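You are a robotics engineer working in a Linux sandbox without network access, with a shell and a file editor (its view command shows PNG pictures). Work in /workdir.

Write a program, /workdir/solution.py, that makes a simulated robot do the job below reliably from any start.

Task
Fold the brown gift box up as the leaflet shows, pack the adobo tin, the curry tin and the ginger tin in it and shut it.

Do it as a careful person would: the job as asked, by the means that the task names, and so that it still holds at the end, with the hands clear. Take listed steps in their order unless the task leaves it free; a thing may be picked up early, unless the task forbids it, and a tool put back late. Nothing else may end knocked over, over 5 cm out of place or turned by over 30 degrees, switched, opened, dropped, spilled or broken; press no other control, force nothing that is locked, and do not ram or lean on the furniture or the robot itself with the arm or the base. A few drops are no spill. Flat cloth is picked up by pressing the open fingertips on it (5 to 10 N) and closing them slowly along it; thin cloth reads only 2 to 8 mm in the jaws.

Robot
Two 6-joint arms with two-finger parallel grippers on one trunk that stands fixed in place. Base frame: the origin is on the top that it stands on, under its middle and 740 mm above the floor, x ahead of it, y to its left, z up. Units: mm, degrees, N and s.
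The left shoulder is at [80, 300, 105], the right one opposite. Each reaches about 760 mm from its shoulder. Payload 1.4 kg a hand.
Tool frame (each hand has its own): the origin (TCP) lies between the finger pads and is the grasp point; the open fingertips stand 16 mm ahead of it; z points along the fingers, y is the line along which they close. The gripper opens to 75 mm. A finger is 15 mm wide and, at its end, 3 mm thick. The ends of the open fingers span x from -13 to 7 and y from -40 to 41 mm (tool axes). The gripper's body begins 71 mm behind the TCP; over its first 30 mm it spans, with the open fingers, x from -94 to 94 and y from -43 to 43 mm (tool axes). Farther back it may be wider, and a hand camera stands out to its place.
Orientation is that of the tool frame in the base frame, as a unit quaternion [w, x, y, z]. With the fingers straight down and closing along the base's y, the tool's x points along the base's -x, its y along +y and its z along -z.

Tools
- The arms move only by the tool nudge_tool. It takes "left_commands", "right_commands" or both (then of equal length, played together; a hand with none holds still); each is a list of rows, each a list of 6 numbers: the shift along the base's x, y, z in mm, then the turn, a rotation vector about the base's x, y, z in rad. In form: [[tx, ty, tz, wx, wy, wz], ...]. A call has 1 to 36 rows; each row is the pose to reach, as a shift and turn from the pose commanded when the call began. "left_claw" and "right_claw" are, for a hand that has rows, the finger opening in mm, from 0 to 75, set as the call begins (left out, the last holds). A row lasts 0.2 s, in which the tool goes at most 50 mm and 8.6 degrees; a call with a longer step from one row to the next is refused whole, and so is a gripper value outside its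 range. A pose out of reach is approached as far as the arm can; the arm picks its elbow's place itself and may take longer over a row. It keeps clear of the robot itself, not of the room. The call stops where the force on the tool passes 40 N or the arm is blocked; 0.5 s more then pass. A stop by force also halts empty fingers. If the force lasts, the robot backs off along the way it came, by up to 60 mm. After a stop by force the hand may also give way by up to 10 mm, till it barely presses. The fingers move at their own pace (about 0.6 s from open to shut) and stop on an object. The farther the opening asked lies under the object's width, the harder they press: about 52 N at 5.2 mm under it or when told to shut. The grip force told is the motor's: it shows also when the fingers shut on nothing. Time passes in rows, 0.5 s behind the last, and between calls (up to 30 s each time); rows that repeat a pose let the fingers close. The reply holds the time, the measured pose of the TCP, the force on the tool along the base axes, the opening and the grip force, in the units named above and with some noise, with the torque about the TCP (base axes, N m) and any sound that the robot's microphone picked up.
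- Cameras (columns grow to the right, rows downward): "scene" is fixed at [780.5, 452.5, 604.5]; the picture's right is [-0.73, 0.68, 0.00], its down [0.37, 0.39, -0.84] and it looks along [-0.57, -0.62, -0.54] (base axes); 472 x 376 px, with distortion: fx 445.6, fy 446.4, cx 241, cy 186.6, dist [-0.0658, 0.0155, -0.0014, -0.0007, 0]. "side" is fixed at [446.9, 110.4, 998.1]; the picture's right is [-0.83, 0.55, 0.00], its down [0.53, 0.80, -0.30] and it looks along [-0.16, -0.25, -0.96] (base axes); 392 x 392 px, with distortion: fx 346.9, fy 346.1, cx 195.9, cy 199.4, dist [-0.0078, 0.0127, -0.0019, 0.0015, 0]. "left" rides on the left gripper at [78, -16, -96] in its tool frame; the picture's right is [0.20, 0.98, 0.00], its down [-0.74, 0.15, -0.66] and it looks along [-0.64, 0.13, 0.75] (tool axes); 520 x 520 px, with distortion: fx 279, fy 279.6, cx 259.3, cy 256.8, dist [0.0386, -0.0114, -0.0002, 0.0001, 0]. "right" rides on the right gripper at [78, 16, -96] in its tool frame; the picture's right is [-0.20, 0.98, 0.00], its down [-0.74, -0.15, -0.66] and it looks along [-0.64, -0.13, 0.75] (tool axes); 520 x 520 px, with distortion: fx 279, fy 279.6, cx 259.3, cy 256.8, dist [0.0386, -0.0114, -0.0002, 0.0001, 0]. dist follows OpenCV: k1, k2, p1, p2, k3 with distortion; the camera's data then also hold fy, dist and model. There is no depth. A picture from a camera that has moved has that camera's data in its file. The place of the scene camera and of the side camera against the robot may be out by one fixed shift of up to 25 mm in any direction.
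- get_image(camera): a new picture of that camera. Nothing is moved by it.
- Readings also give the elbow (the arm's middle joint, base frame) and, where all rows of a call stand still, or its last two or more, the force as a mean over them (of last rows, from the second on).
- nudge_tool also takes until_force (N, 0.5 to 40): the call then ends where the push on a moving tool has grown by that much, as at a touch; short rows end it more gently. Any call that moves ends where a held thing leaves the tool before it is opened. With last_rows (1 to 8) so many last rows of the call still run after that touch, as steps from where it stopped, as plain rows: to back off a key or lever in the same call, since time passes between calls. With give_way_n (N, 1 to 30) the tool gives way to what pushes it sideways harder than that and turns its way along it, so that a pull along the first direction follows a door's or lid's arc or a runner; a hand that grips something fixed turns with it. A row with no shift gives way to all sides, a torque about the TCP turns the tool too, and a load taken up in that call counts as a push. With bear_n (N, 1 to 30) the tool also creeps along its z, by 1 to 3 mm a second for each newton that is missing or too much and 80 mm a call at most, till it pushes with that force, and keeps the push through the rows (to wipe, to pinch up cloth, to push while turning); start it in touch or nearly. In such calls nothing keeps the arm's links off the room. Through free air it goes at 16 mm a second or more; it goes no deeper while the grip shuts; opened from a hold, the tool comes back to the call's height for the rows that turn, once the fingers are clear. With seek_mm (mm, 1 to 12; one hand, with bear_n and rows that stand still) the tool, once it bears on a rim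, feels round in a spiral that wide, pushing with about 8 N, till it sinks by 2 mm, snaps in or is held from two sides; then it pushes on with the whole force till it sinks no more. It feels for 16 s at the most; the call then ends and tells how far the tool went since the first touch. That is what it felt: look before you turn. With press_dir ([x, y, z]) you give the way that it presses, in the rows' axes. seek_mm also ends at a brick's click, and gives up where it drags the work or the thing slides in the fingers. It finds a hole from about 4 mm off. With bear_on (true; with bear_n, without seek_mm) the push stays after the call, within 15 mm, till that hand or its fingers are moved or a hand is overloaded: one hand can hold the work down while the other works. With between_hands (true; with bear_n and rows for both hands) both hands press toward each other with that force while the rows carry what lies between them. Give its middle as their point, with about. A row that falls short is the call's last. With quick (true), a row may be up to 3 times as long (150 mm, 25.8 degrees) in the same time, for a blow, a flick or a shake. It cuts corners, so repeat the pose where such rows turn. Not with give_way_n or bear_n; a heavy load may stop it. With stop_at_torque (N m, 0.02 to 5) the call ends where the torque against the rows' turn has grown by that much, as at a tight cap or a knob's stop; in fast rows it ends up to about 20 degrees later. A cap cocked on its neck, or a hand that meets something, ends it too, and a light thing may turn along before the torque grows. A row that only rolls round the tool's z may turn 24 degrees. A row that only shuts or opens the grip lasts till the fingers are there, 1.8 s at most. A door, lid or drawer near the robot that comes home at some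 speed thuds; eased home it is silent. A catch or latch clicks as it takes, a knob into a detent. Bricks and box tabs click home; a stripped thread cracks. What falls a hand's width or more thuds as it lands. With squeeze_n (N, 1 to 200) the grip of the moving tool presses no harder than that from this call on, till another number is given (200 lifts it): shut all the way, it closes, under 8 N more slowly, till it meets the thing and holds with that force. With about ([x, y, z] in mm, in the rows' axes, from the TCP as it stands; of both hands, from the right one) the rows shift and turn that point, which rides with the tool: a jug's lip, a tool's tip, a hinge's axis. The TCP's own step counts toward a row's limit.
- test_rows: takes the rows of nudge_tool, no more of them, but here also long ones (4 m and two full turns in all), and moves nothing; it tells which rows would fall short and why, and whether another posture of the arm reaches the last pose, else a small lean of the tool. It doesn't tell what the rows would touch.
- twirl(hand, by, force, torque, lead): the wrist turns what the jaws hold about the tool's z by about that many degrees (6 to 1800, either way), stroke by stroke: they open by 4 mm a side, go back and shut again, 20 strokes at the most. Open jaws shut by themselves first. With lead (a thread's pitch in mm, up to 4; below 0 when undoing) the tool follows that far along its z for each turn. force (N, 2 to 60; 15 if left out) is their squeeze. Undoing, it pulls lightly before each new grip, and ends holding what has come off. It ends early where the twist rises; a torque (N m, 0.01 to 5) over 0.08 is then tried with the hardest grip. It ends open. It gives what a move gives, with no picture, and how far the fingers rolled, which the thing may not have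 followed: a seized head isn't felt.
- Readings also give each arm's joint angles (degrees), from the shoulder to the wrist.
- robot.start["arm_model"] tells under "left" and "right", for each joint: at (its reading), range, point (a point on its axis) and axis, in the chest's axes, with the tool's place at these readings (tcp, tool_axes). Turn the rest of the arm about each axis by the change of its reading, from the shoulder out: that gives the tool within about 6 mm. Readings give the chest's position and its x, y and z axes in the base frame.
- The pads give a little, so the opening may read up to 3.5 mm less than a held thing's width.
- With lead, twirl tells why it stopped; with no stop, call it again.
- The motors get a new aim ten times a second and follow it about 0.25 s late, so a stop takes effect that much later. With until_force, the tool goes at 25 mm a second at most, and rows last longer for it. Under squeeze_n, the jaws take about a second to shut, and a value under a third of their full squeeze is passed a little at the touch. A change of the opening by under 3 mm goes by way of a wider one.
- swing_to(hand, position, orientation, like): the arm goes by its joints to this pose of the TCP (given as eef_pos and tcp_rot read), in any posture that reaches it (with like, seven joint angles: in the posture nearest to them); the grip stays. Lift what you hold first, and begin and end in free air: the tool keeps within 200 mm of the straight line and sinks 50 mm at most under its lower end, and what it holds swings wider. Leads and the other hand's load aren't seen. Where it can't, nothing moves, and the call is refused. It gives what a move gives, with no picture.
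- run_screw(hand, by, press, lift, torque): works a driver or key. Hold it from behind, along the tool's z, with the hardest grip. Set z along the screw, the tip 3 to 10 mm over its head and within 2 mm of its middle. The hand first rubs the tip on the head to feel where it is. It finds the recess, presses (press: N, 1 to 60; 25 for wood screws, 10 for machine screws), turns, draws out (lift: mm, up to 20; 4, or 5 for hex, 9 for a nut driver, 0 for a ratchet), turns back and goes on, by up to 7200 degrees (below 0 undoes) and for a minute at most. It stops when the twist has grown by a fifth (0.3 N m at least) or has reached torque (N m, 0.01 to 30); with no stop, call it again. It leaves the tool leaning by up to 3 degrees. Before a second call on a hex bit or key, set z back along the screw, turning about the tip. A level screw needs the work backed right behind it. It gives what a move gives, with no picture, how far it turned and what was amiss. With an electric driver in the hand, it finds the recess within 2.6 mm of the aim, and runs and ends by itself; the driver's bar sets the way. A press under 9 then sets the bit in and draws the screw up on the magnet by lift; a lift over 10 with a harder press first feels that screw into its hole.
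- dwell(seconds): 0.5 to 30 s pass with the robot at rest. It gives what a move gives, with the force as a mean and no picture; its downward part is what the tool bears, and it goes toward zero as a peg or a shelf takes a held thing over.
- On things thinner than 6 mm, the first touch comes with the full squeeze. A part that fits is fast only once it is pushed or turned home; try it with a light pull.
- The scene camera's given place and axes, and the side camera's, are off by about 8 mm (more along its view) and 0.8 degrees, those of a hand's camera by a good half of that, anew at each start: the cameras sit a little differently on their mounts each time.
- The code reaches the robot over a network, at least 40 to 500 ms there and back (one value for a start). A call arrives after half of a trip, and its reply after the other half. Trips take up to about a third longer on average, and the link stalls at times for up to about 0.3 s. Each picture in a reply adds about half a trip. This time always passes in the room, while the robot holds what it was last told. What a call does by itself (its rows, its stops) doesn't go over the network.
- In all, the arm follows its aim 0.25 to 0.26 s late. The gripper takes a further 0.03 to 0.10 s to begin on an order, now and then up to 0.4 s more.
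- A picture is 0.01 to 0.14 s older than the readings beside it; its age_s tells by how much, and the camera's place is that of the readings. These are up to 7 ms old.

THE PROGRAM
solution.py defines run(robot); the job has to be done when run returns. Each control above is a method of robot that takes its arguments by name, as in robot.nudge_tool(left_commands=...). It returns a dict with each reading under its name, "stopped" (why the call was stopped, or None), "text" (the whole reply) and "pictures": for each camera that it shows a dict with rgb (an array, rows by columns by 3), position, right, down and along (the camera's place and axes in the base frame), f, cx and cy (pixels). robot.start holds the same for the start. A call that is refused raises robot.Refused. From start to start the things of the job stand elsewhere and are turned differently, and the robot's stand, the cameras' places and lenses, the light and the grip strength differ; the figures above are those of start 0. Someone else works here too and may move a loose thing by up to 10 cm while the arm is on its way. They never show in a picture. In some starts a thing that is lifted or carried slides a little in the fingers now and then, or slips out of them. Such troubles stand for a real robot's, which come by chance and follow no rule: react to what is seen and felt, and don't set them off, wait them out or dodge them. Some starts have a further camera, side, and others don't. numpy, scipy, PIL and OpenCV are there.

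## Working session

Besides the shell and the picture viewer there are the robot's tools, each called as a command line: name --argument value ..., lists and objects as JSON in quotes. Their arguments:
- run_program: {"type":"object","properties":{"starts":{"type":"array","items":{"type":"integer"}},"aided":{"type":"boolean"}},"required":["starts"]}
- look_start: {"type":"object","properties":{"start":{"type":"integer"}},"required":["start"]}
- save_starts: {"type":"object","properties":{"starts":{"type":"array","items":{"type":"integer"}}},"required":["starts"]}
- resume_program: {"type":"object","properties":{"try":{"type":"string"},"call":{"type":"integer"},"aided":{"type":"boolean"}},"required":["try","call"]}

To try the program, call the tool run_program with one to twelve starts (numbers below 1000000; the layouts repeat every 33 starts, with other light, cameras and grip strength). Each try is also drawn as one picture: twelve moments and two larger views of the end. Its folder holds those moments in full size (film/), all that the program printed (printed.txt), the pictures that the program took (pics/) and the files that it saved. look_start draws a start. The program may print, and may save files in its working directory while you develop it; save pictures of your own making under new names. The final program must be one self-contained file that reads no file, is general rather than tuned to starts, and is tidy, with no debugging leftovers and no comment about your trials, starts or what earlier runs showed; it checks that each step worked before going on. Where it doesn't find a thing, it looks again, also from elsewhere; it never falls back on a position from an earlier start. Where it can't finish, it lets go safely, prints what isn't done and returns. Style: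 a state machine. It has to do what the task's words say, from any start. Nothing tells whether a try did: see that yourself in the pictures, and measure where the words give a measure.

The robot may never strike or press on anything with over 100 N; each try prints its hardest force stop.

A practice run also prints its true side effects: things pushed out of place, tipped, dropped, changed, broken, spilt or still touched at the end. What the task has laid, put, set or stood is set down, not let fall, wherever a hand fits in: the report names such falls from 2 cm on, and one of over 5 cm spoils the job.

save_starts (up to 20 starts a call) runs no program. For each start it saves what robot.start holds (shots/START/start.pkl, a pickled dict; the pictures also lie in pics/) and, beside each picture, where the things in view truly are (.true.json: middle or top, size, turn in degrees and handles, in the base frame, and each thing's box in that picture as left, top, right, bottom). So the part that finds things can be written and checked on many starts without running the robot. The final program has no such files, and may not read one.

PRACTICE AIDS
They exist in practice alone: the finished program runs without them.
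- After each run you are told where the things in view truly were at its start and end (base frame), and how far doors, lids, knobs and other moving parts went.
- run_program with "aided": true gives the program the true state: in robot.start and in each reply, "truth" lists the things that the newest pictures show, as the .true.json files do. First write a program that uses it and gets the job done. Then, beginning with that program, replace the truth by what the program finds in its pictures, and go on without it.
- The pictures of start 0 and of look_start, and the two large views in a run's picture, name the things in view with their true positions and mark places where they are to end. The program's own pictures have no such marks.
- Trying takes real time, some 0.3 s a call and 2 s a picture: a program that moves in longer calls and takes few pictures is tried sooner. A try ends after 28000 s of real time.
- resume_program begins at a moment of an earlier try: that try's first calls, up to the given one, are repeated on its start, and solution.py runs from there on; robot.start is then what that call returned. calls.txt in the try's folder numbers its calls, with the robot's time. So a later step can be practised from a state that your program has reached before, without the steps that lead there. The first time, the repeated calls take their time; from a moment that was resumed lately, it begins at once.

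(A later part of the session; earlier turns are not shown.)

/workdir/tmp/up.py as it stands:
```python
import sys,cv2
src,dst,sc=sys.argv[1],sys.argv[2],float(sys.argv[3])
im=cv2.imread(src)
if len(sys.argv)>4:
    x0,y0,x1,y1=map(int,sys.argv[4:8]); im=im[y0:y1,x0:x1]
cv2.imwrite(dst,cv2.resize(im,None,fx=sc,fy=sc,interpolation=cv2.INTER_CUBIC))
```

View /workdir/tmp/a.png

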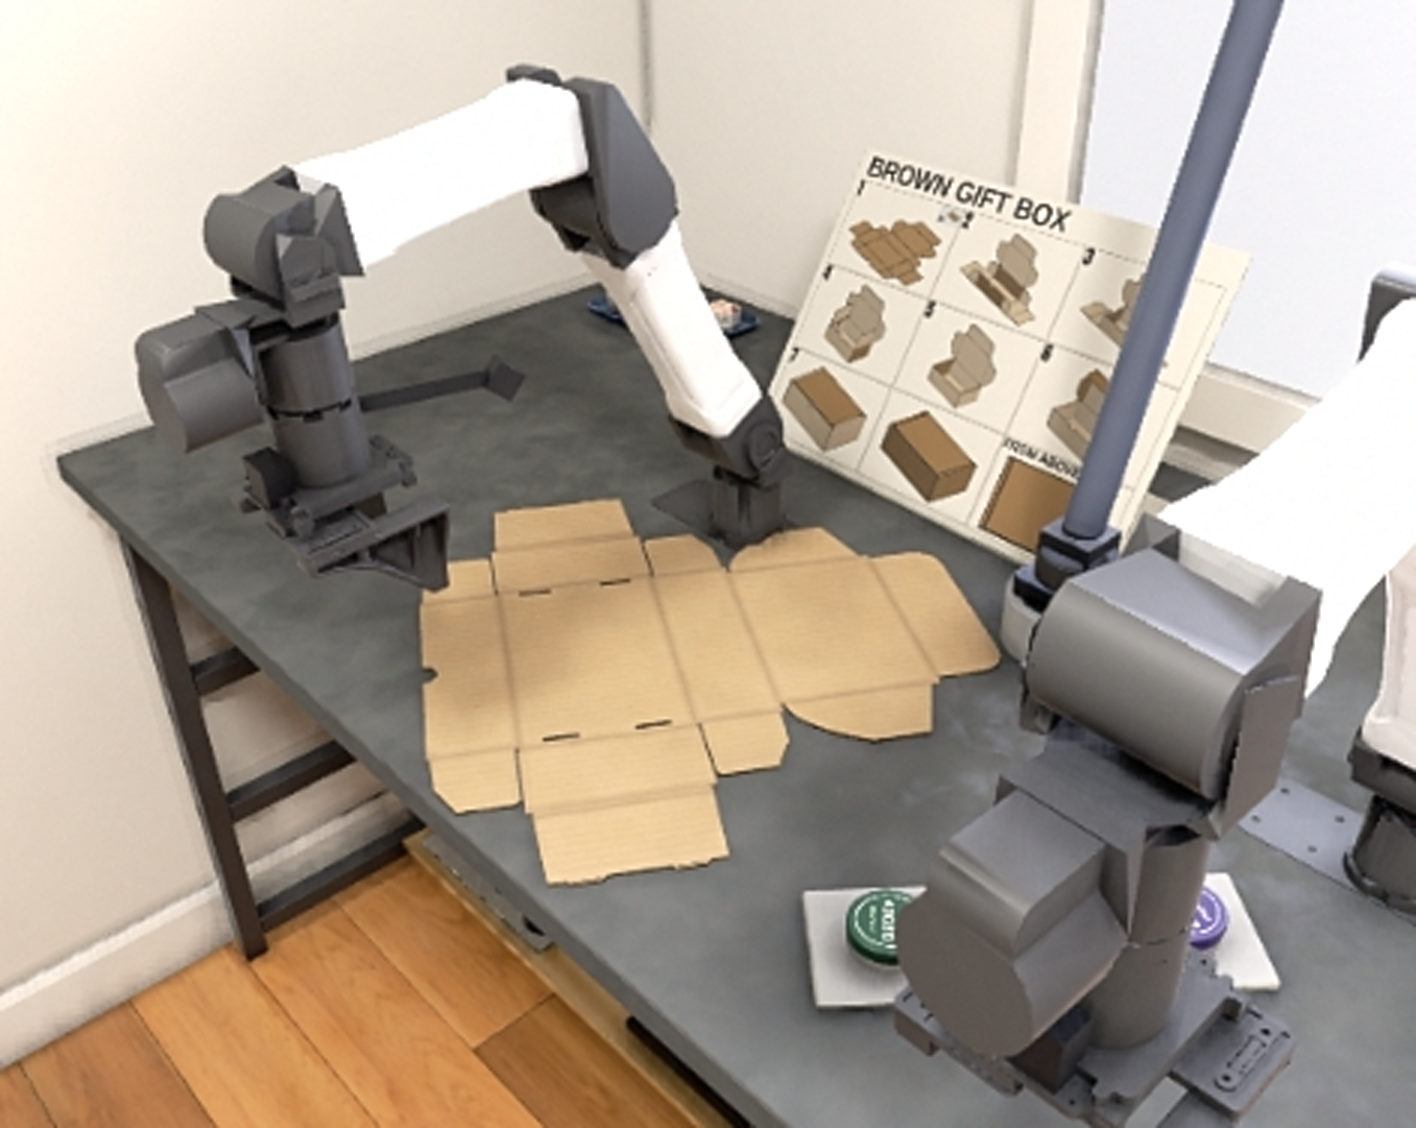

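View /workdir/tmp/b.png

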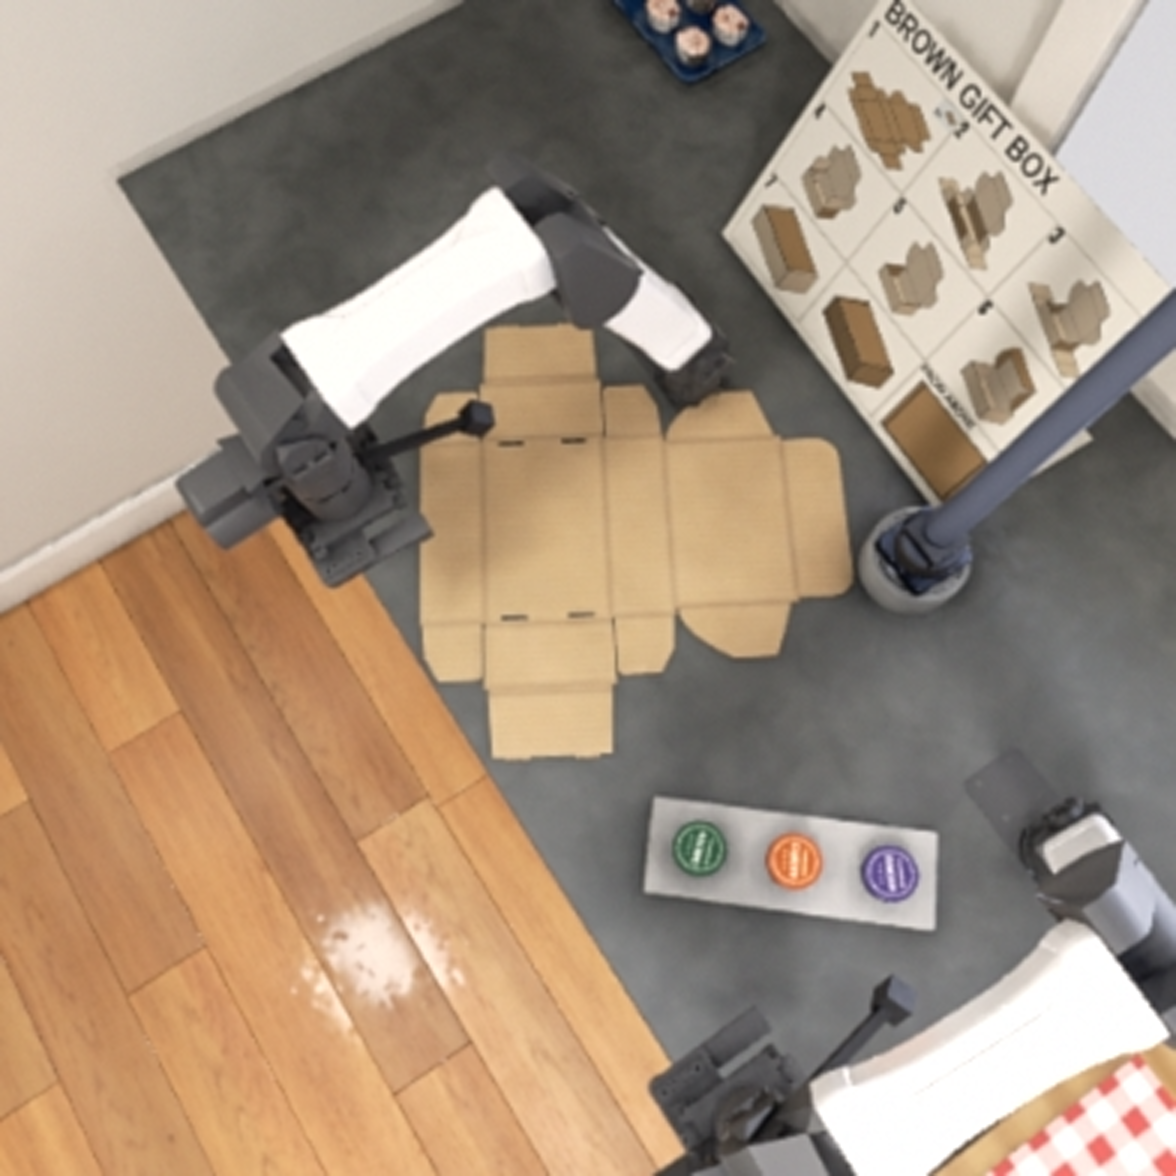

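```bash
cd /workdir; python3 - <<'E'
import cv2,numpy as np
for cam,per in (('side',4),('scene',4)):
  for part in range(2):
    ims=[]
    for s in range(part*16,part*16+16):
        im=cv2.imread(f'shots/{s}/pics/000_{cam}.png')
        cv2.putText(im,str(s),(5,25),0,0.9,(0,0,255),2)
        ims.append(im)
    cv2.imwrite(f'tmp/m_{cam}{part}.png',np.vstack([np.hstack(ims[i:i+per]) for i in range(0,16,per)]))
E
python3 - <<'E'
import pickle
for s in range(33):
    st=pickle.load(open(f'shots/{s}/start.pkl','rb'))
    p=st['pictures']
    print(s,p['scene']['position'],p['scene']['along'],p['scene']['rgb'].shape,p['side']['position'],p['side']['along'],p['left']['f'],st['left_eef_pos'],st['right_eef_pos'])
E
```

```text
0 [780.5 452.5 604.5] [-0.5745 -0.6173 -0.5375] (376, 472, 3) [446.9 110.4 998.1] [-0.1629 -0.2465 -0.9554] 279.0 [397.6, 294.4, 115.0] [398.9, -294.4, 124.5]
1 [ 506.2 -672.9  813.5] [-0.3115  0.5115 -0.8008] (376, 472, 3) [ 187.9 -245.5 1421.6] [ 0.0132  0.1113 -0.9937] 279.0 [397.6, 293.5, 117.6] [397.4, -294.7, 125.5]
2 [520.7 561.5 681.9] [-0.2991 -0.7201 -0.6261] (376, 472, 3) [ 504.6 -157.3 1375.4] [-0.2396  0.042  -0.97  ] 279.0 [396.7, 293.6, 117.3] [398.1, -294.3, 124.8]
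3 [ 517.2 1062.2 1302.7] [-0.1719 -0.6966 -0.6966] (376, 472, 3) [ 314.7  197.8 1010.3] [-0.0802 -0.3268 -0.9417] 279.0 [397.4, 294.2, 117.5] [398.4, -294.1, 125.0]
4 [1428.  1224.5 1454.2] [-0.5562 -0.5688 -0.6059] (376, 472, 3) [469.5 246.9 995.6] [-0.2012 -0.2653 -0.943 ] 279.0 [396.9, 294.5, 117.3] [397.7, -294.0, 124.9]
5 [ 958.3 -325.  1193.8] [-0.4618  0.4647 -0.7555] (376, 472, 3) [ 395.5  149.6 1158.7] [-0.1138  0.1909 -0.975 ] 279.0 [397.1, 294.5, 109.1] [398.3, -294.7, 124.7]
6 [ 738.7 -630.6  655.2] [-0.522   0.5802 -0.6251] (376, 472, 3) [ 349.   110.6 1018.7] [-0.0767 -0.2189 -0.9727] 279.0 [397.3, 293.8, 117.5] [397.8, -293.8, 125.2]
7 [ 515.9 -625.3  802. ] [-0.3612  0.4989 -0.7878] (376, 472, 3) [ 340.3   84.1 1044.2] [-0.1362 -0.2553 -0.9572] 279.0 [397.1, 294.0, 117.4] [398.1, -294.7, 124.7]
8 [ 493.  -791.5 1175.1] [-0.2261  0.5044 -0.8333] (376, 472, 3) [ 298.2  228.  1032.5] [-0.0866 -0.3417 -0.9358] 279.0 [397.8, 294.5, 119.9] [397.0, -294.0, 125.0]
9 [ 547.9 -401.5  811.4] [-0.3487  0.6195 -0.7033] (376, 472, 3) [ 316.3  192.8 1092.4] [-0.1358  0.0169 -0.9906] 279.0 [394.7, 294.6, 120.1] [398.1, -294.4, 124.5]
10 [ 641.1  557.8 1169.5] [-0.2699 -0.4779 -0.8359] (376, 472, 3) [ 142.2  155.  1035.6] [ 0.1089 -0.2376 -0.9652] 279.0 [397.6, 293.7, 117.4] [398.7, -294.2, 124.8]
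11 [643.6 371.6 858.6] [-0.3622 -0.5512 -0.7517] (376, 472, 3) [ 482.6 -294.1 1408.9] [-0.1766  0.1075 -0.9784] 279.0 [397.6, 294.0, 118.6] [397.4, -294.3, 125.4]
12 [ 535.5 -330.8  908.9] [-0.2858  0.5573 -0.7796] (376, 472, 3) [ 482.1  328.3 1020.8] [-0.2711 -0.0685 -0.9601] 279.0 [396.8, 293.9, 117.5] [397.4, -293.8, 124.9]
13 [475.2 600.1 705.2] [-0.2441 -0.7181 -0.6517] (376, 472, 3) [ 302.9   47.1 1056. ] [-0.0769 -0.1302 -0.9885] 279.0 [397.4, 294.7, 118.0] [397.5, -294.3, 125.4]
14 [ 708.5 -338.1  790.5] [-0.4603  0.5729 -0.6782] (376, 472, 3) [ 374.3   58.2 1078.4] [-0.1499  0.225  -0.9628] 279.0 [397.4, 293.6, 117.6] [397.8, -293.6, 125.2]
15 [ -72.4 -494.8  853.2] [ 0.2275  0.5973 -0.7691] (376, 472, 3) [ 397.1  -11.9 1078.2] [-0.1985  0.0787 -0.9769] 279.0 [397.2, 294.0, 118.4] [397.7, -294.6, 124.8]
16 [ 726.3 1102.1  930.3] [-0.3553 -0.6617 -0.6602] (376, 472, 3) [ 589.6   38.5 1034.9] [-0.3103  0.2779 -0.9091] 279.0 [397.3, 294.5, 114.4] [398.5, -293.8, 124.6]
17 [761.5 808.7 881. ] [-0.3682 -0.7126 -0.5972] (376, 472, 3) [ 218.3 -240.9 1445.1] [-0.0183  0.109  -0.9939] 279.0 [397.5, 294.0, 117.4] [397.9, -294.8, 125.1]
18 [ 388.7 -348.2  940.5] [-0.2274  0.5567 -0.799 ] (376, 472, 3) [ 368.6  257.8 1125.2] [-0.1754 -0.0376 -0.9838] 279.0 [397.9, 293.0, 116.6] [397.2, -294.8, 124.7]
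19 [ 647.3  668.5 1077.2] [-0.2986 -0.5875 -0.7521] (376, 472, 3) [ 360.6  -64.4 1037.4] [-0.1209  0.0335 -0.9921] 279.0 [397.7, 293.1, 116.5] [396.2, -294.9, 126.1]
20 [513.2 799.  834.2] [-0.3244 -0.5132 -0.7946] (376, 472, 3) [ 322.7  213.9 1113.8] [-0.1139  0.0224 -0.9932] 279.0 [397.5, 293.7, 117.7] [397.6, -293.8, 125.1]
21 [ 708.4 -598.1  789.1] [-0.4539  0.4442 -0.7724] (376, 472, 3) [ 470.6 -340.6 1408.1] [-0.1521  0.1349 -0.9791] 279.0 [397.7, 294.0, 115.6] [398.1, -294.8, 124.8]
22 [533.  554.7 643. ] [-0.3015 -0.7475 -0.5919] (376, 472, 3) [ 325.4 -354.  1039.2] [-0.0982  0.2016 -0.9745] 279.0 [396.6, 294.4, 117.4] [398.3, -294.4, 124.5]
23 [ 459.7 -611.3  844.4] [-0.2285  0.5115 -0.8283] (376, 472, 3) [441.8 150.1 993.4] [-0.1741 -0.2581 -0.9503] 279.0 [396.9, 294.1, 117.7] [397.8, -294.3, 125.1]
24 [493.5 651.9 903.4] [-0.2    -0.5537 -0.8083] (376, 472, 3) [ 509.4   18.2 1035.2] [-0.2361  0.0941 -0.9672] 279.0 [187.9, 628.8, 110.8] [398.1, -294.6, 124.9]
25 [ 619.6 1463.6 1345.8] [-0.2319 -0.6459 -0.7273] (376, 472, 3) [ 563.5  138.8 1127.6] [-0.2697  0.2207 -0.9373] 279.0 [397.9, 293.4, 117.2] [398.1, -294.1, 125.1]
26 [ 698.8  624.2 1081.5] [-0.3304 -0.5669 -0.7546] (376, 472, 3) [ 319.1  157.2 1022.3] [-0.054  -0.2295 -0.9718] 279.0 [398.1, 293.9, 117.6] [398.1, -293.7, 125.0]
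27 [ 609.4 -659.1  842.9] [-0.31    0.4741 -0.8241] (376, 472, 3) [ 527.3 -152.9 1408.1] [-0.1761 -0.0273 -0.984 ] 279.0 [397.2, 294.6, 117.8] [397.5, -294.5, 125.0]
28 [309.3 983.2 762.2] [-0.1182 -0.6573 -0.7443] (376, 472, 3) [ 419.7  240.2 1129.2] [-0.2206 -0.0222 -0.9751] 279.0 [397.1, 294.0, 118.2] [397.9, -294.4, 125.7]
29 [580.9 942.3 708.2] [-0.3529 -0.6394 -0.6831] (376, 472, 3) [ 445.3  -77.6 1077.3] [-0.216   0.3714 -0.903 ] 279.0 [398.4, 293.5, 117.2] [397.8, -295.1, 125.3]
30 [ 528.8 -673.8  788.1] [-0.3427  0.5397 -0.769 ] (376, 472, 3) [ 362.3  138.  1038. ] [-0.1416 -0.3169 -0.9378] 279.0 [397.5, 293.7, 117.7] [397.5, -294.5, 124.9]
31 [ 742.4  976.7 1033.7] [-0.4377 -0.5286 -0.7274] (376, 472, 3) [ 372.6  165.9 1103.2] [-0.0938  0.1171 -0.9887] 279.0 [397.7, 294.2, 117.5] [397.8, -294.3, 124.8]
32 [ 428.8 -328.4  937.5] [-0.1607  0.5809 -0.7979] (376, 472, 3) [ 543.2  338.2 1071.5] [-2.729e-01  6.000e-04 -9.620e-01] 279.0 [398.2, 293.3, 110.6] [397.2, -294.2, 124.8]
```

View /workdir/tmp/m_side0.png

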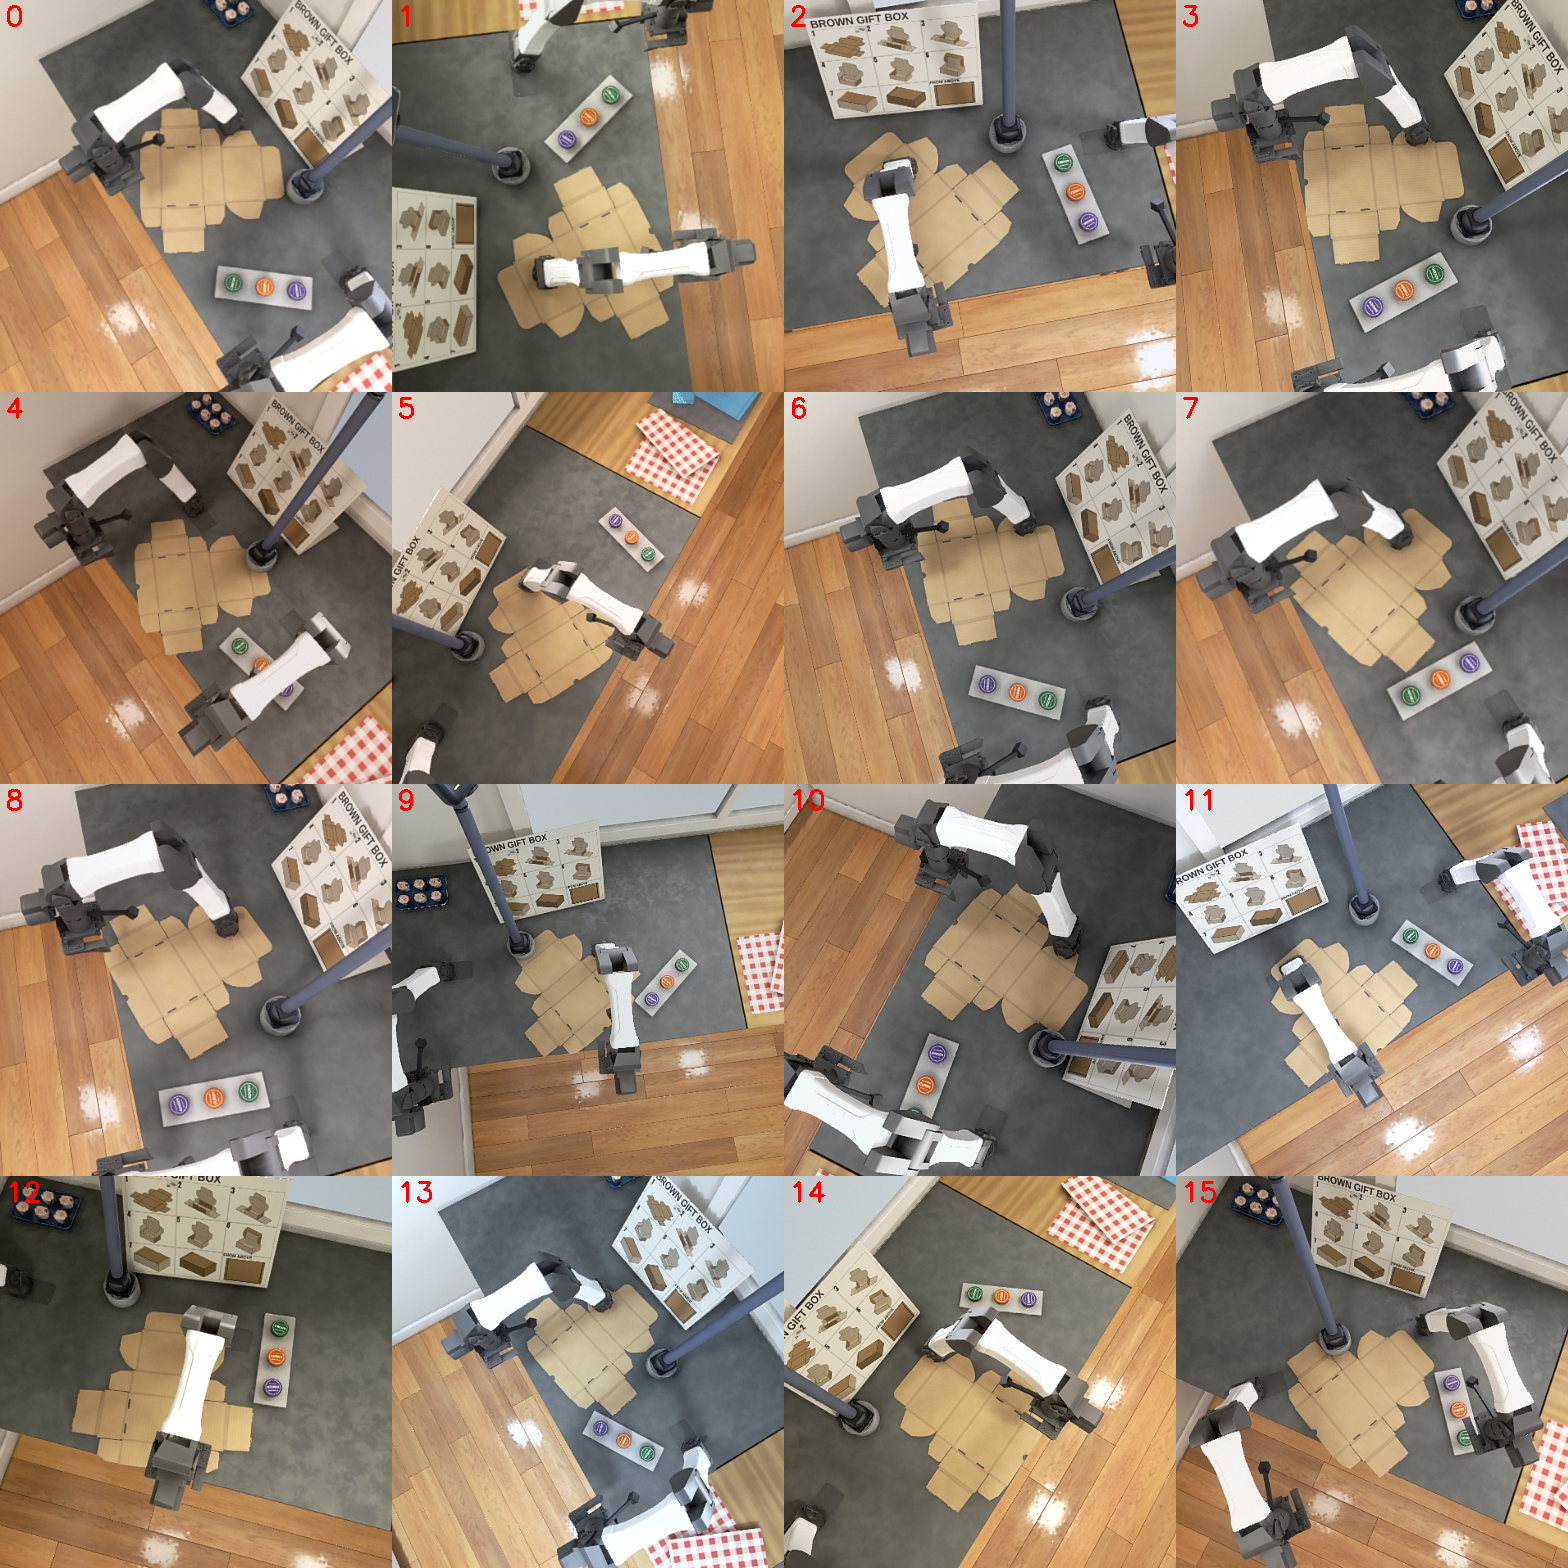

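View /workdir/tmp/m_side1.png

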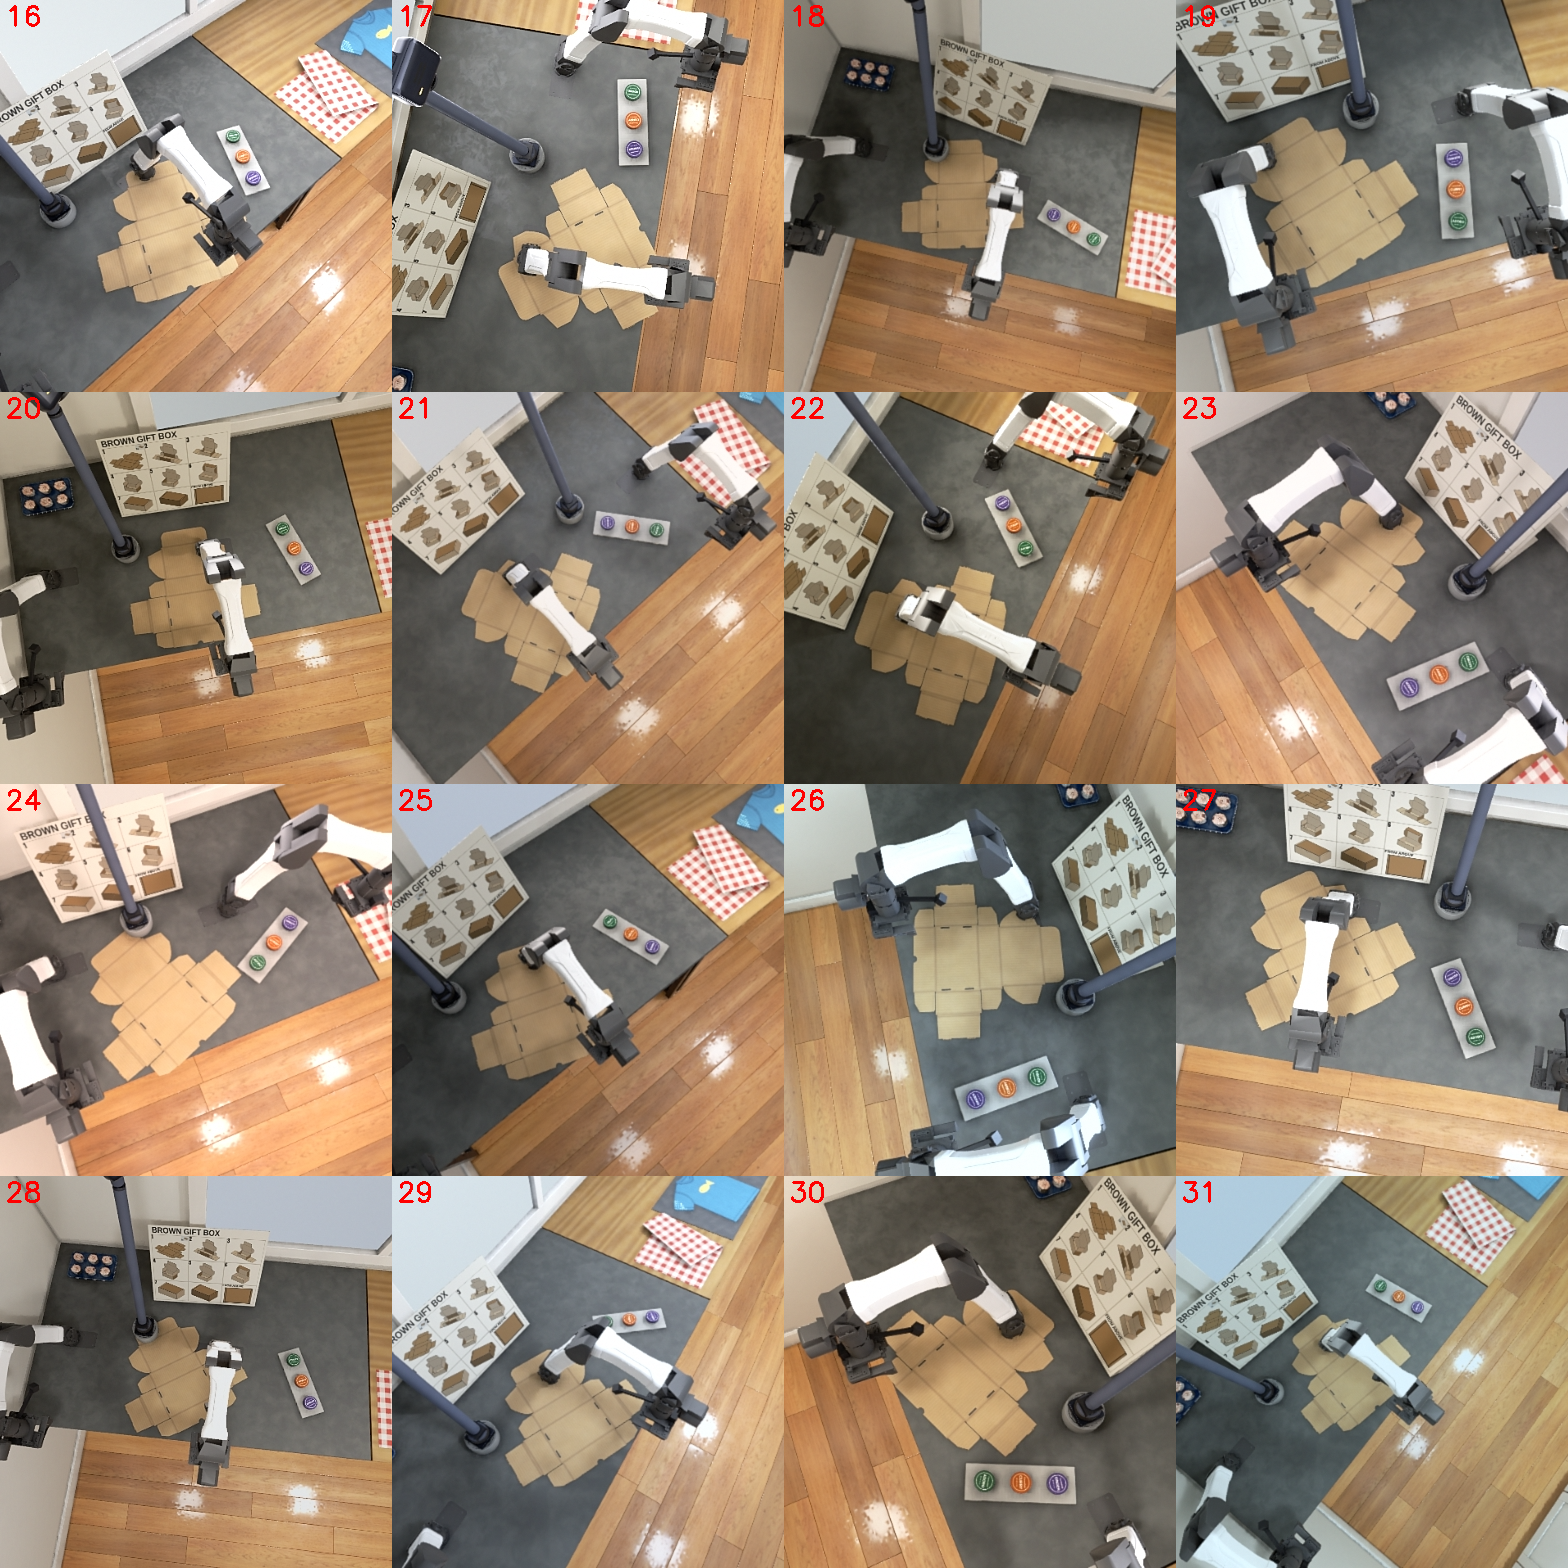

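View /workdir/tmp/m_scene0.png

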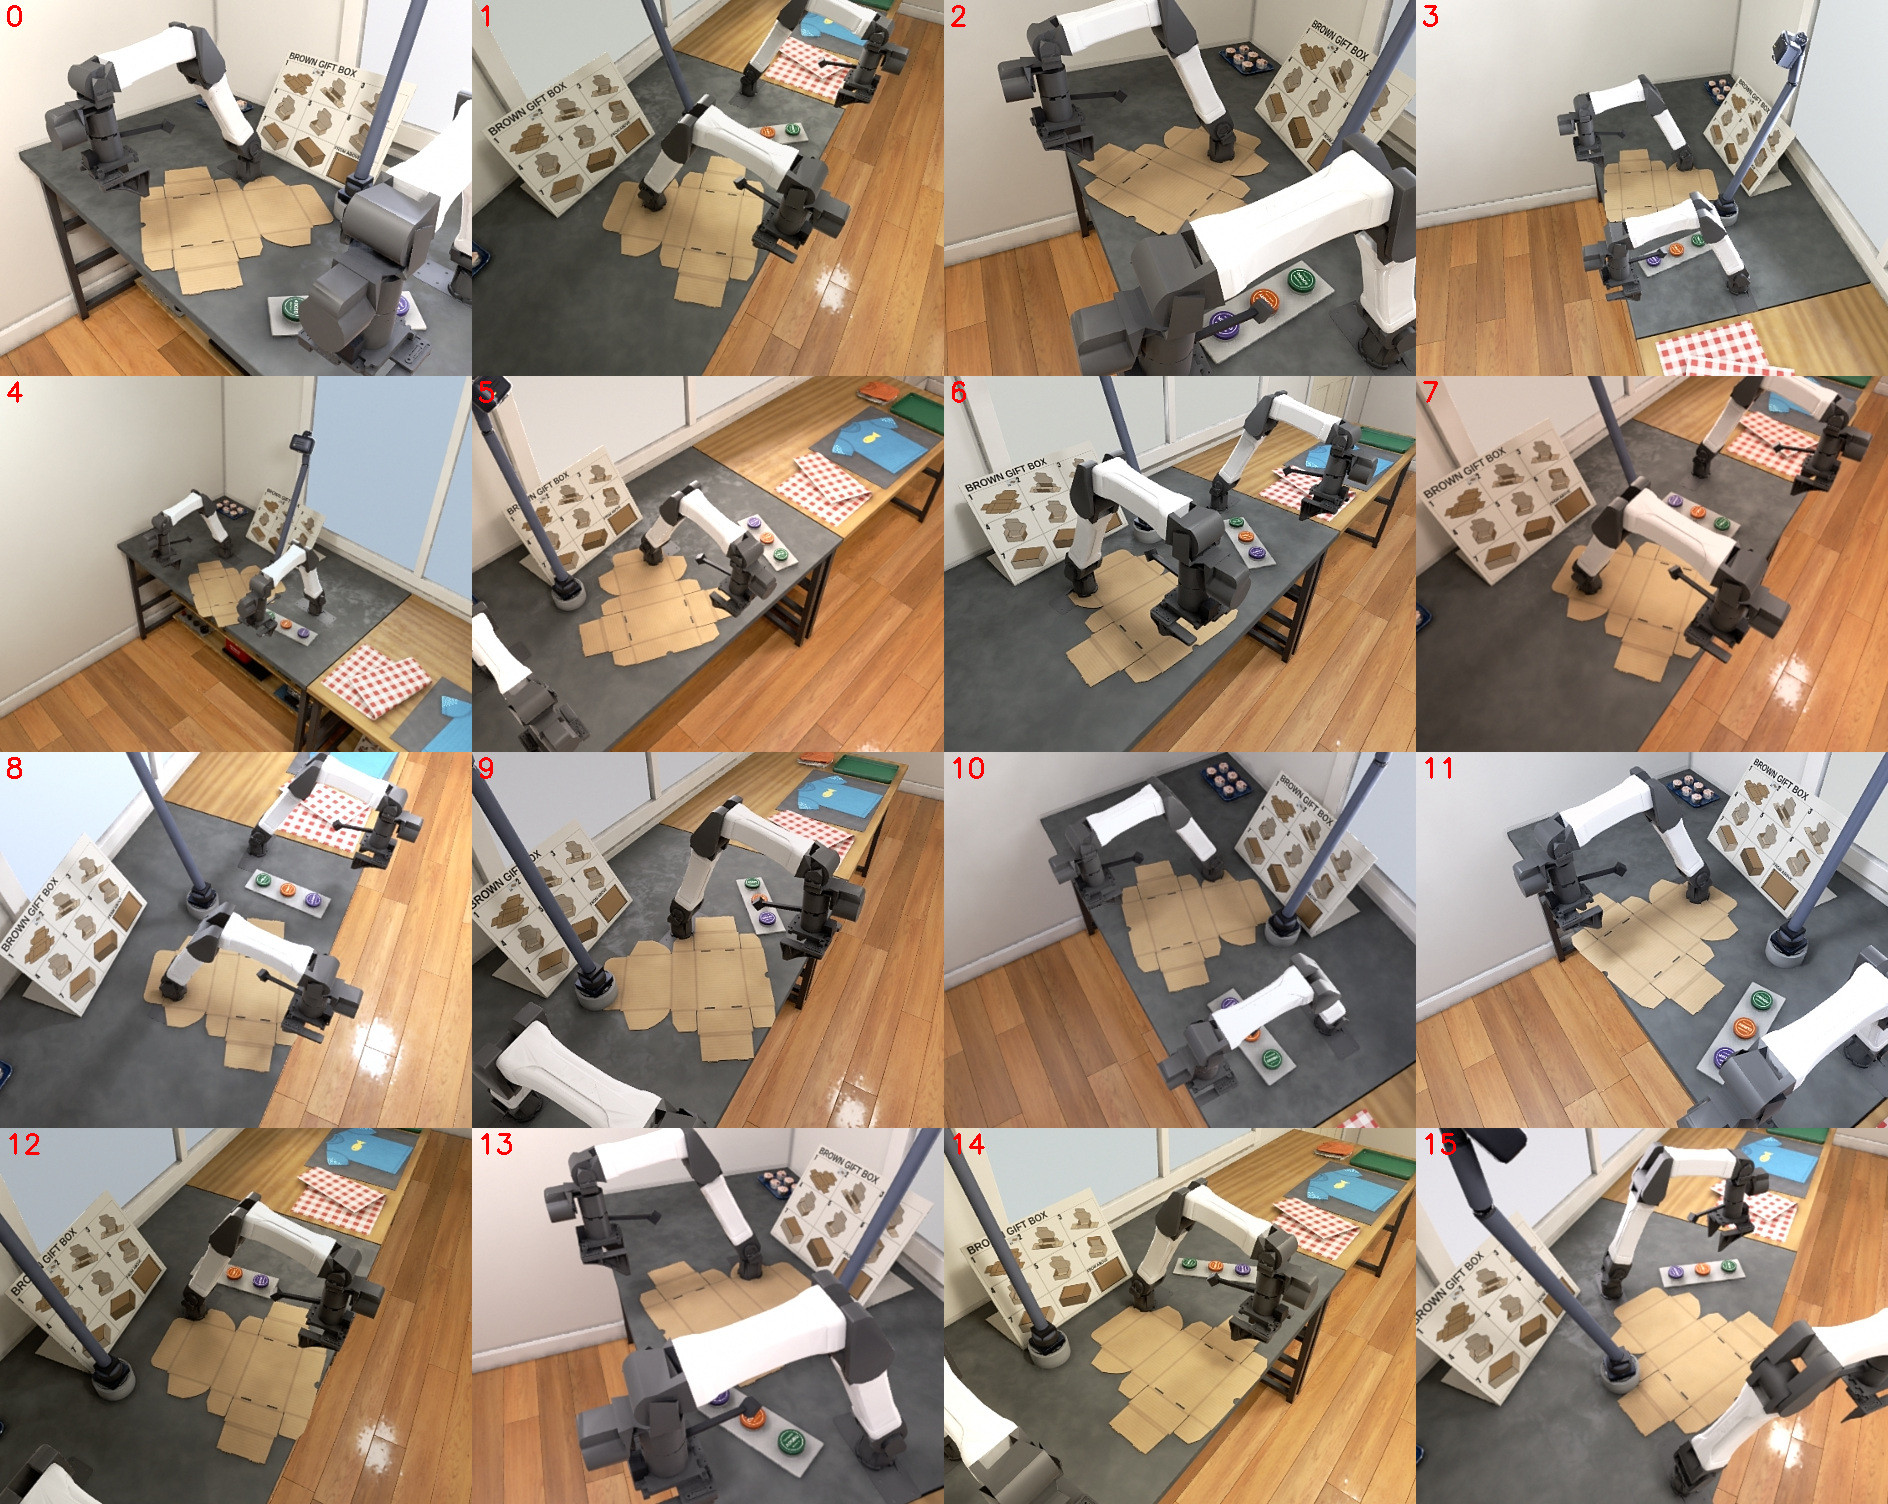

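```bash
cd /workdir; python3 - <<'E'
import json,glob,pickle,numpy as np
from collections import defaultdict
acc=defaultdict(lambda: defaultdict(list))
for s in range(33):
    th={}
    for f in glob.glob(f'shots/{s}/pics/*.true.json'):
        for t in json.load(open(f))['things']: th[t['name']]=t
    b=th['brown gift box']; c=np.array(b['centre'])
    fw=th.get('brown gift box front wall')
    yaw=np.radians(b['yaw']); u=np.array([np.cos(yaw),np.sin(yaw),0]); 
    f=np.array([np.sin(yaw),-np.cos(yaw),0])
    if fw and np.dot(np.array(fw['centre'])-c,f)<0: f=-f;u=-u
    R=np.array([f,u,[0,0,1]])
    for n,t in th.items():
        if 'gift box' not in n: continue
        for k in ('centre','pivot','top'):
            if k in t: acc[n][k].append(R@(np.array(t[k])-c*[1,1,0]))
        if 'axis' in t: acc[n]['axis'].append(R@np.array(t['axis']))
        if 'handles' in t: acc[n]['h'].append(R@(np.array(t['handles'][0])-c*[1,1,0]))
        for k in('shut_open','size','now'):
            if k in t: acc[n][k].append(np.array(t[k]))
np.set_printoptions(suppress=True,precision=1)
for n in sorted(acc):
    print(n,len(acc[n]['centre']),{k:np.mean(v,0).round(1).tolist() for k,v in acc[n].items() if len(v)})
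E
```

```text
brown gift box 33 {'centre': [0.0, 0.0, 2.0], 'size': [206.0, 128.0, 3.0]}
brown gift box back wall 31 {'centre': [-96.7, 0.1, 2.0], 'pivot': [-64.1, 0.1, 2.0], 'axis': [0.0, 1.0, 0.0], 'shut_open': [90.0, 0.0], 'now': 0.0}
brown gift box front wall 33 {'centre': [96.2, 0.0, 2.0], 'pivot': [64.0, 0.1, 2.0], 'axis': [0.0, -1.0, 0.0], 'shut_open': [90.0, 0.0], 'now': 0.0}
brown gift box inside 0 {'top': [-4.1, 0.0, 3.0], 'size': [162.0, 101.0]}
brown gift box left back ear 21 {'centre': [-95.2, -128.5, 2.0], 'pivot': [-97.4, -99.7, 2.0], 'axis': [-1.0, 0.0, 0.0], 'h': [-91.3, -151.8, 2.0], 'shut_open': [90.0, 0.0], 'now': 0.0}
brown gift box left front ear 33 {'centre': [95.2, -128.6, 2.0], 'pivot': [97.1, -99.9, 2.0], 'axis': [-1.0, -0.0, 0.0], 'h': [91.1, -151.8, 2.0], 'shut_open': [90.0, 0.0], 'now': 0.0}
brown gift box left inner wall 23 {'centre': [-0.3, -207.1, 2.0], 'pivot': [-0.2, -174.9, 2.0], 'axis': [-1.0, 0.0, 0.0], 'h': [-0.2, -231.2, 2.0], 'shut_open': [90.0, 0.0], 'now': 0.0}
brown gift box left lid wing 9 {'centre': [-192.6, -116.0, 2.0], 'pivot': [-190.0, -91.6, 2.0], 'axis': [-1.0, 0.0, 0.0], 'h': [-206.1, -139.6, 2.0], 'shut_open': [90.0, 0.0], 'now': 0.0}
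brown gift box left outer wall 31 {'centre': [-0.1, -136.0, 2.0], 'pivot': [0.0, -103.2, 2.0], 'axis': [-1.0, 0.0, 0.0], 'shut_open': [90.0, 0.0], 'now': 0.0}
brown gift box left wall top 27 {'centre': [-0.1, -171.8, 2.0], 'pivot': [-0.1, -168.3, 2.0], 'axis': [-1.0, 0.0, 0.0], 'shut_open': [90.0, 0.0], 'now': 0.0}
brown gift box lid 7 {'centre': [-191.4, 0.2, 2.0], 'pivot': [-129.0, 0.1, 2.0], 'axis': [-0.0, 1.0, 0.0], 'shut_open': [90.0, 0.0], 'now': 0.0}
brown gift box right back ear 13 {'centre': [-95.6, 128.7, 2.0], 'pivot': [-97.6, 99.9, 2.0], 'axis': [1.0, 0.0, 0.0], 'h': [-91.5, 151.9, 2.0], 'shut_open': [90.0, 0.0], 'now': 0.0}
brown gift box right front ear 32 {'centre': [95.1, 128.8, 2.0], 'pivot': [97.2, 100.0, 2.0], 'axis': [1.0, 0.0, 0.0], 'h': [91.2, 151.9, 2.0], 'shut_open': [90.0, 0.0], 'now': 0.0}
brown gift box right inner wall 17 {'centre': [-0.1, 207.3, 2.0], 'pivot': [-0.1, 175.3, 2.0], 'axis': [1.0, 0.0, 0.0], 'h': [-0.2, 231.5, 2.0], 'shut_open': [90.0, 0.0], 'now': 0.0}
brown gift box right lid wing 7 {'centre': [-192.9, 116.4, 2.0], 'pivot': [-190.0, 92.2, 2.0], 'axis': [1.0, 0.0, 0.0], 'h': [-206.4, 139.9, 2.0], 'shut_open': [90.0, 0.0], 'now': 0.0}
brown gift box right outer wall 31 {'centre': [-0.0, 136.0, 2.0], 'pivot': [-0.2, 103.4, 2.0], 'axis': [1.0, 0.0, 0.0], 'shut_open': [90.0, 0.0], 'now': 0.0}
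brown gift box right wall top 24 {'centre': [-0.0, 172.0, 2.0], 'pivot': [-0.1, 168.4, 2.0], 'axis': [1.0, 0.0, 0.0], 'shut_open': [90.0, 0.0], 'now': 0.0}
brown gift box tuck flap 2 {'centre': [-283.1, 0.3, 2.0], 'pivot': [-254.3, 0.5, 2.0], 'axis': [0.0, 1.0, 0.0], 'h': [-304.1, 1.0, 2.0], 'shut_open': [90.0, 0.0], 'now': 0.0}
```

```bash
mkdir -p /workdir/dev; cd /workdir
cat > dev/kin.py <<'E'
import math
import numpy as np
from scipy.spatial.transform import Rotation

UP = np.array([0.0, 0.0, 1.0])


def unit(v):
    v = np.asarray(v, float)
    return v / np.linalg.norm(v)


def rot(axis, degrees):
    return Rotation.from_rotvec(unit(axis) * math.radians(degrees)).as_matrix()


def rotvec(matrix):
    return Rotation.from_matrix(matrix).as_rotvec()


def quat_matrix(q):
    return Rotation.from_quat([q[1], q[2], q[3], q[0]]).as_matrix()


def matrix_quat(matrix):
    x, y, z, w = Rotation.from_matrix(matrix).as_quat()
    return [float(w), float(x), float(y), float(z)]


def tool_axes(z, x):
    """The tool's orientation with its fingers along z and its camera side toward x."""
    z = unit(z)
    x = unit(np.asarray(x, float) - z * np.dot(x, z))
    return np.column_stack([x, np.cross(z, x), z])


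class Chain:
    """One arm's kinematics, from the robot's own model."""
    JOINTS = (0, 1, 3, 4, 5, 6)

    def __init__(self, model, chest):
        self.at = np.array([model["at"][i] for i in self.JOINTS], float)
        self.range = np.array([model["range"][i] for i in self.JOINTS], float)
        self.point = np.array([model["point"][i] for i in self.JOINTS], float) + chest
        self.axis = np.array([unit(model["axis"][i]) for i in self.JOINTS])
        self.tcp = np.array(model["tcp"], float) + chest
        self.tool = Rotation.from_matrix(np.array(model["tool_axes"], float).T).as_matrix()

    def forward(self, q):
        turn, shift = np.eye(3), np.zeros(3)
        points, axes = [], []
        for i in range(6):
            points.append(turn @ self.point[i] + shift)
            axes.append(turn @ self.axis[i])
            step = rot(axes[-1], q[i] - self.at[i])
            turn, shift = step @ turn, step @ (shift - points[-1]) + points[-1]
        return turn @ self.tcp + shift, turn @ self.tool, np.array(points), np.array(axes)

    def inverse(self, p, r, q=None):
        q = (self.at if q is None else np.array(q, float)).copy()
        for _ in range(60):
            fp, fr, points, axes = self.forward(q)
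            error = np.r_[p - fp, 200 * rotvec(r @ fr.T)]
            if np.linalg.norm(error) < 0.05:
                break
            jac = np.vstack([np.cross(axes, fp - points).T, 200 * axes.T])
            step = np.degrees(np.linalg.solve(jac.T @ jac + 20 * np.eye(6), jac.T @ error))
            q = np.clip(q + step * min(1, 20 / max(1e-9, abs(step).max())), *self.range.T)
        return q, float(np.linalg.norm(error))
E
python3 - <<'E'
import sys; sys.path.insert(0,'dev')
from kin import *
import pickle
np.set_printoptions(suppress=True,precision=1)
s=pickle.load(open('shots/0/start.pkl','rb'))
for h in ('left','right'):
    c=Chain(s['arm_model'][h],np.array([0,0,105.]))
    q=np.array([0,0,90,0,90,0.])
    p,r,P,A=c.forward(q); print(h,p,r,P,A,sep='\n')
c=Chain(s['arm_model']['right'],np.array([0,0,105.]))
# reach with vertical / tilted tool
for tilt in (-30,-15,0,15,30,45,60,75,90):
  for z in (15,80,200):
    ok=[]
    for x in range(100,900,10):
        t=np.radians(tilt)
        r=tool_axes([np.sin(t),0,-np.cos(t)],[-np.cos(t),0,-np.sin(t)])
        q,e=c.inverse(np.array([x,-300,z]),r)
        if e<0.5: ok.append(x-60)
    print(tilt,z,(ok[0],ok[-1]) if ok else None,end=' | ')
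  print()
E
```

```text
left
[565.3 300.  385.1]
[[-0. -0.  1.]
 [-0.  1.  0.]
 [-1. -0. -0.]]
[[ 60.  300.   64.1]
 [ 80.  300.  105. ]
 [ 80.  300.  369. ]
 [325.  300.  429.1]
 [399.1 300.1 468.6]
 [434.3 300.  429. ]]
[[ 0.  0. -1.]
 [-0.  1.  0.]
 [-0.  1.  0.]
 [-0.  1. -0.]
 [ 0.  0.  1.]
 [-1. -0.  0.]]
right
[ 565.2 -300.   385. ]
[[-0. -0.  1.]
 [-0.  1.  0.]
 [-1. -0. -0.]]
[[  60.  -300.    64.1]
 [  80.  -300.   105. ]
 [  80.  -300.   369.1]
 [ 324.9 -300.   429. ]
 [ 398.9 -300.   468.5]
 [ 434.1 -300.   429. ]]
[[ 0.  0.  1.]
 [-0.  1.  0.]
 [-0.  1.  0.]
 [-0.  1.  0.]
 [-0. -0. -1.]
 [ 1.  0. -0.]]
-30 15 (40, 290) | -30 80 (40, 210) | -30 200 None | 
-15 15 (40, 380) | -15 80 (40, 320) | -15 200 None | 
0 15 (40, 460) | 0 80 (40, 430) | 0 200 None | 
15 15 (40, 530) | 15 80 (40, 500) | 15 200 (130, 400) | 
30 15 (60, 590) | 30 80 (40, 570) | 30 200 (80, 500) | 
45 15 (130, 660) | 45 80 (90, 640) | 45 200 (50, 580) | 
60 15 (260, 710) | 60 80 (170, 700) | 60 200 (40, 650) | 
75 15 (330, 750) | 75 80 (270, 750) | 75 200 (150, 710) | 
90 15 (510, 770) | 90 80 (370, 770) | 90 200 (220, 750) | 
```

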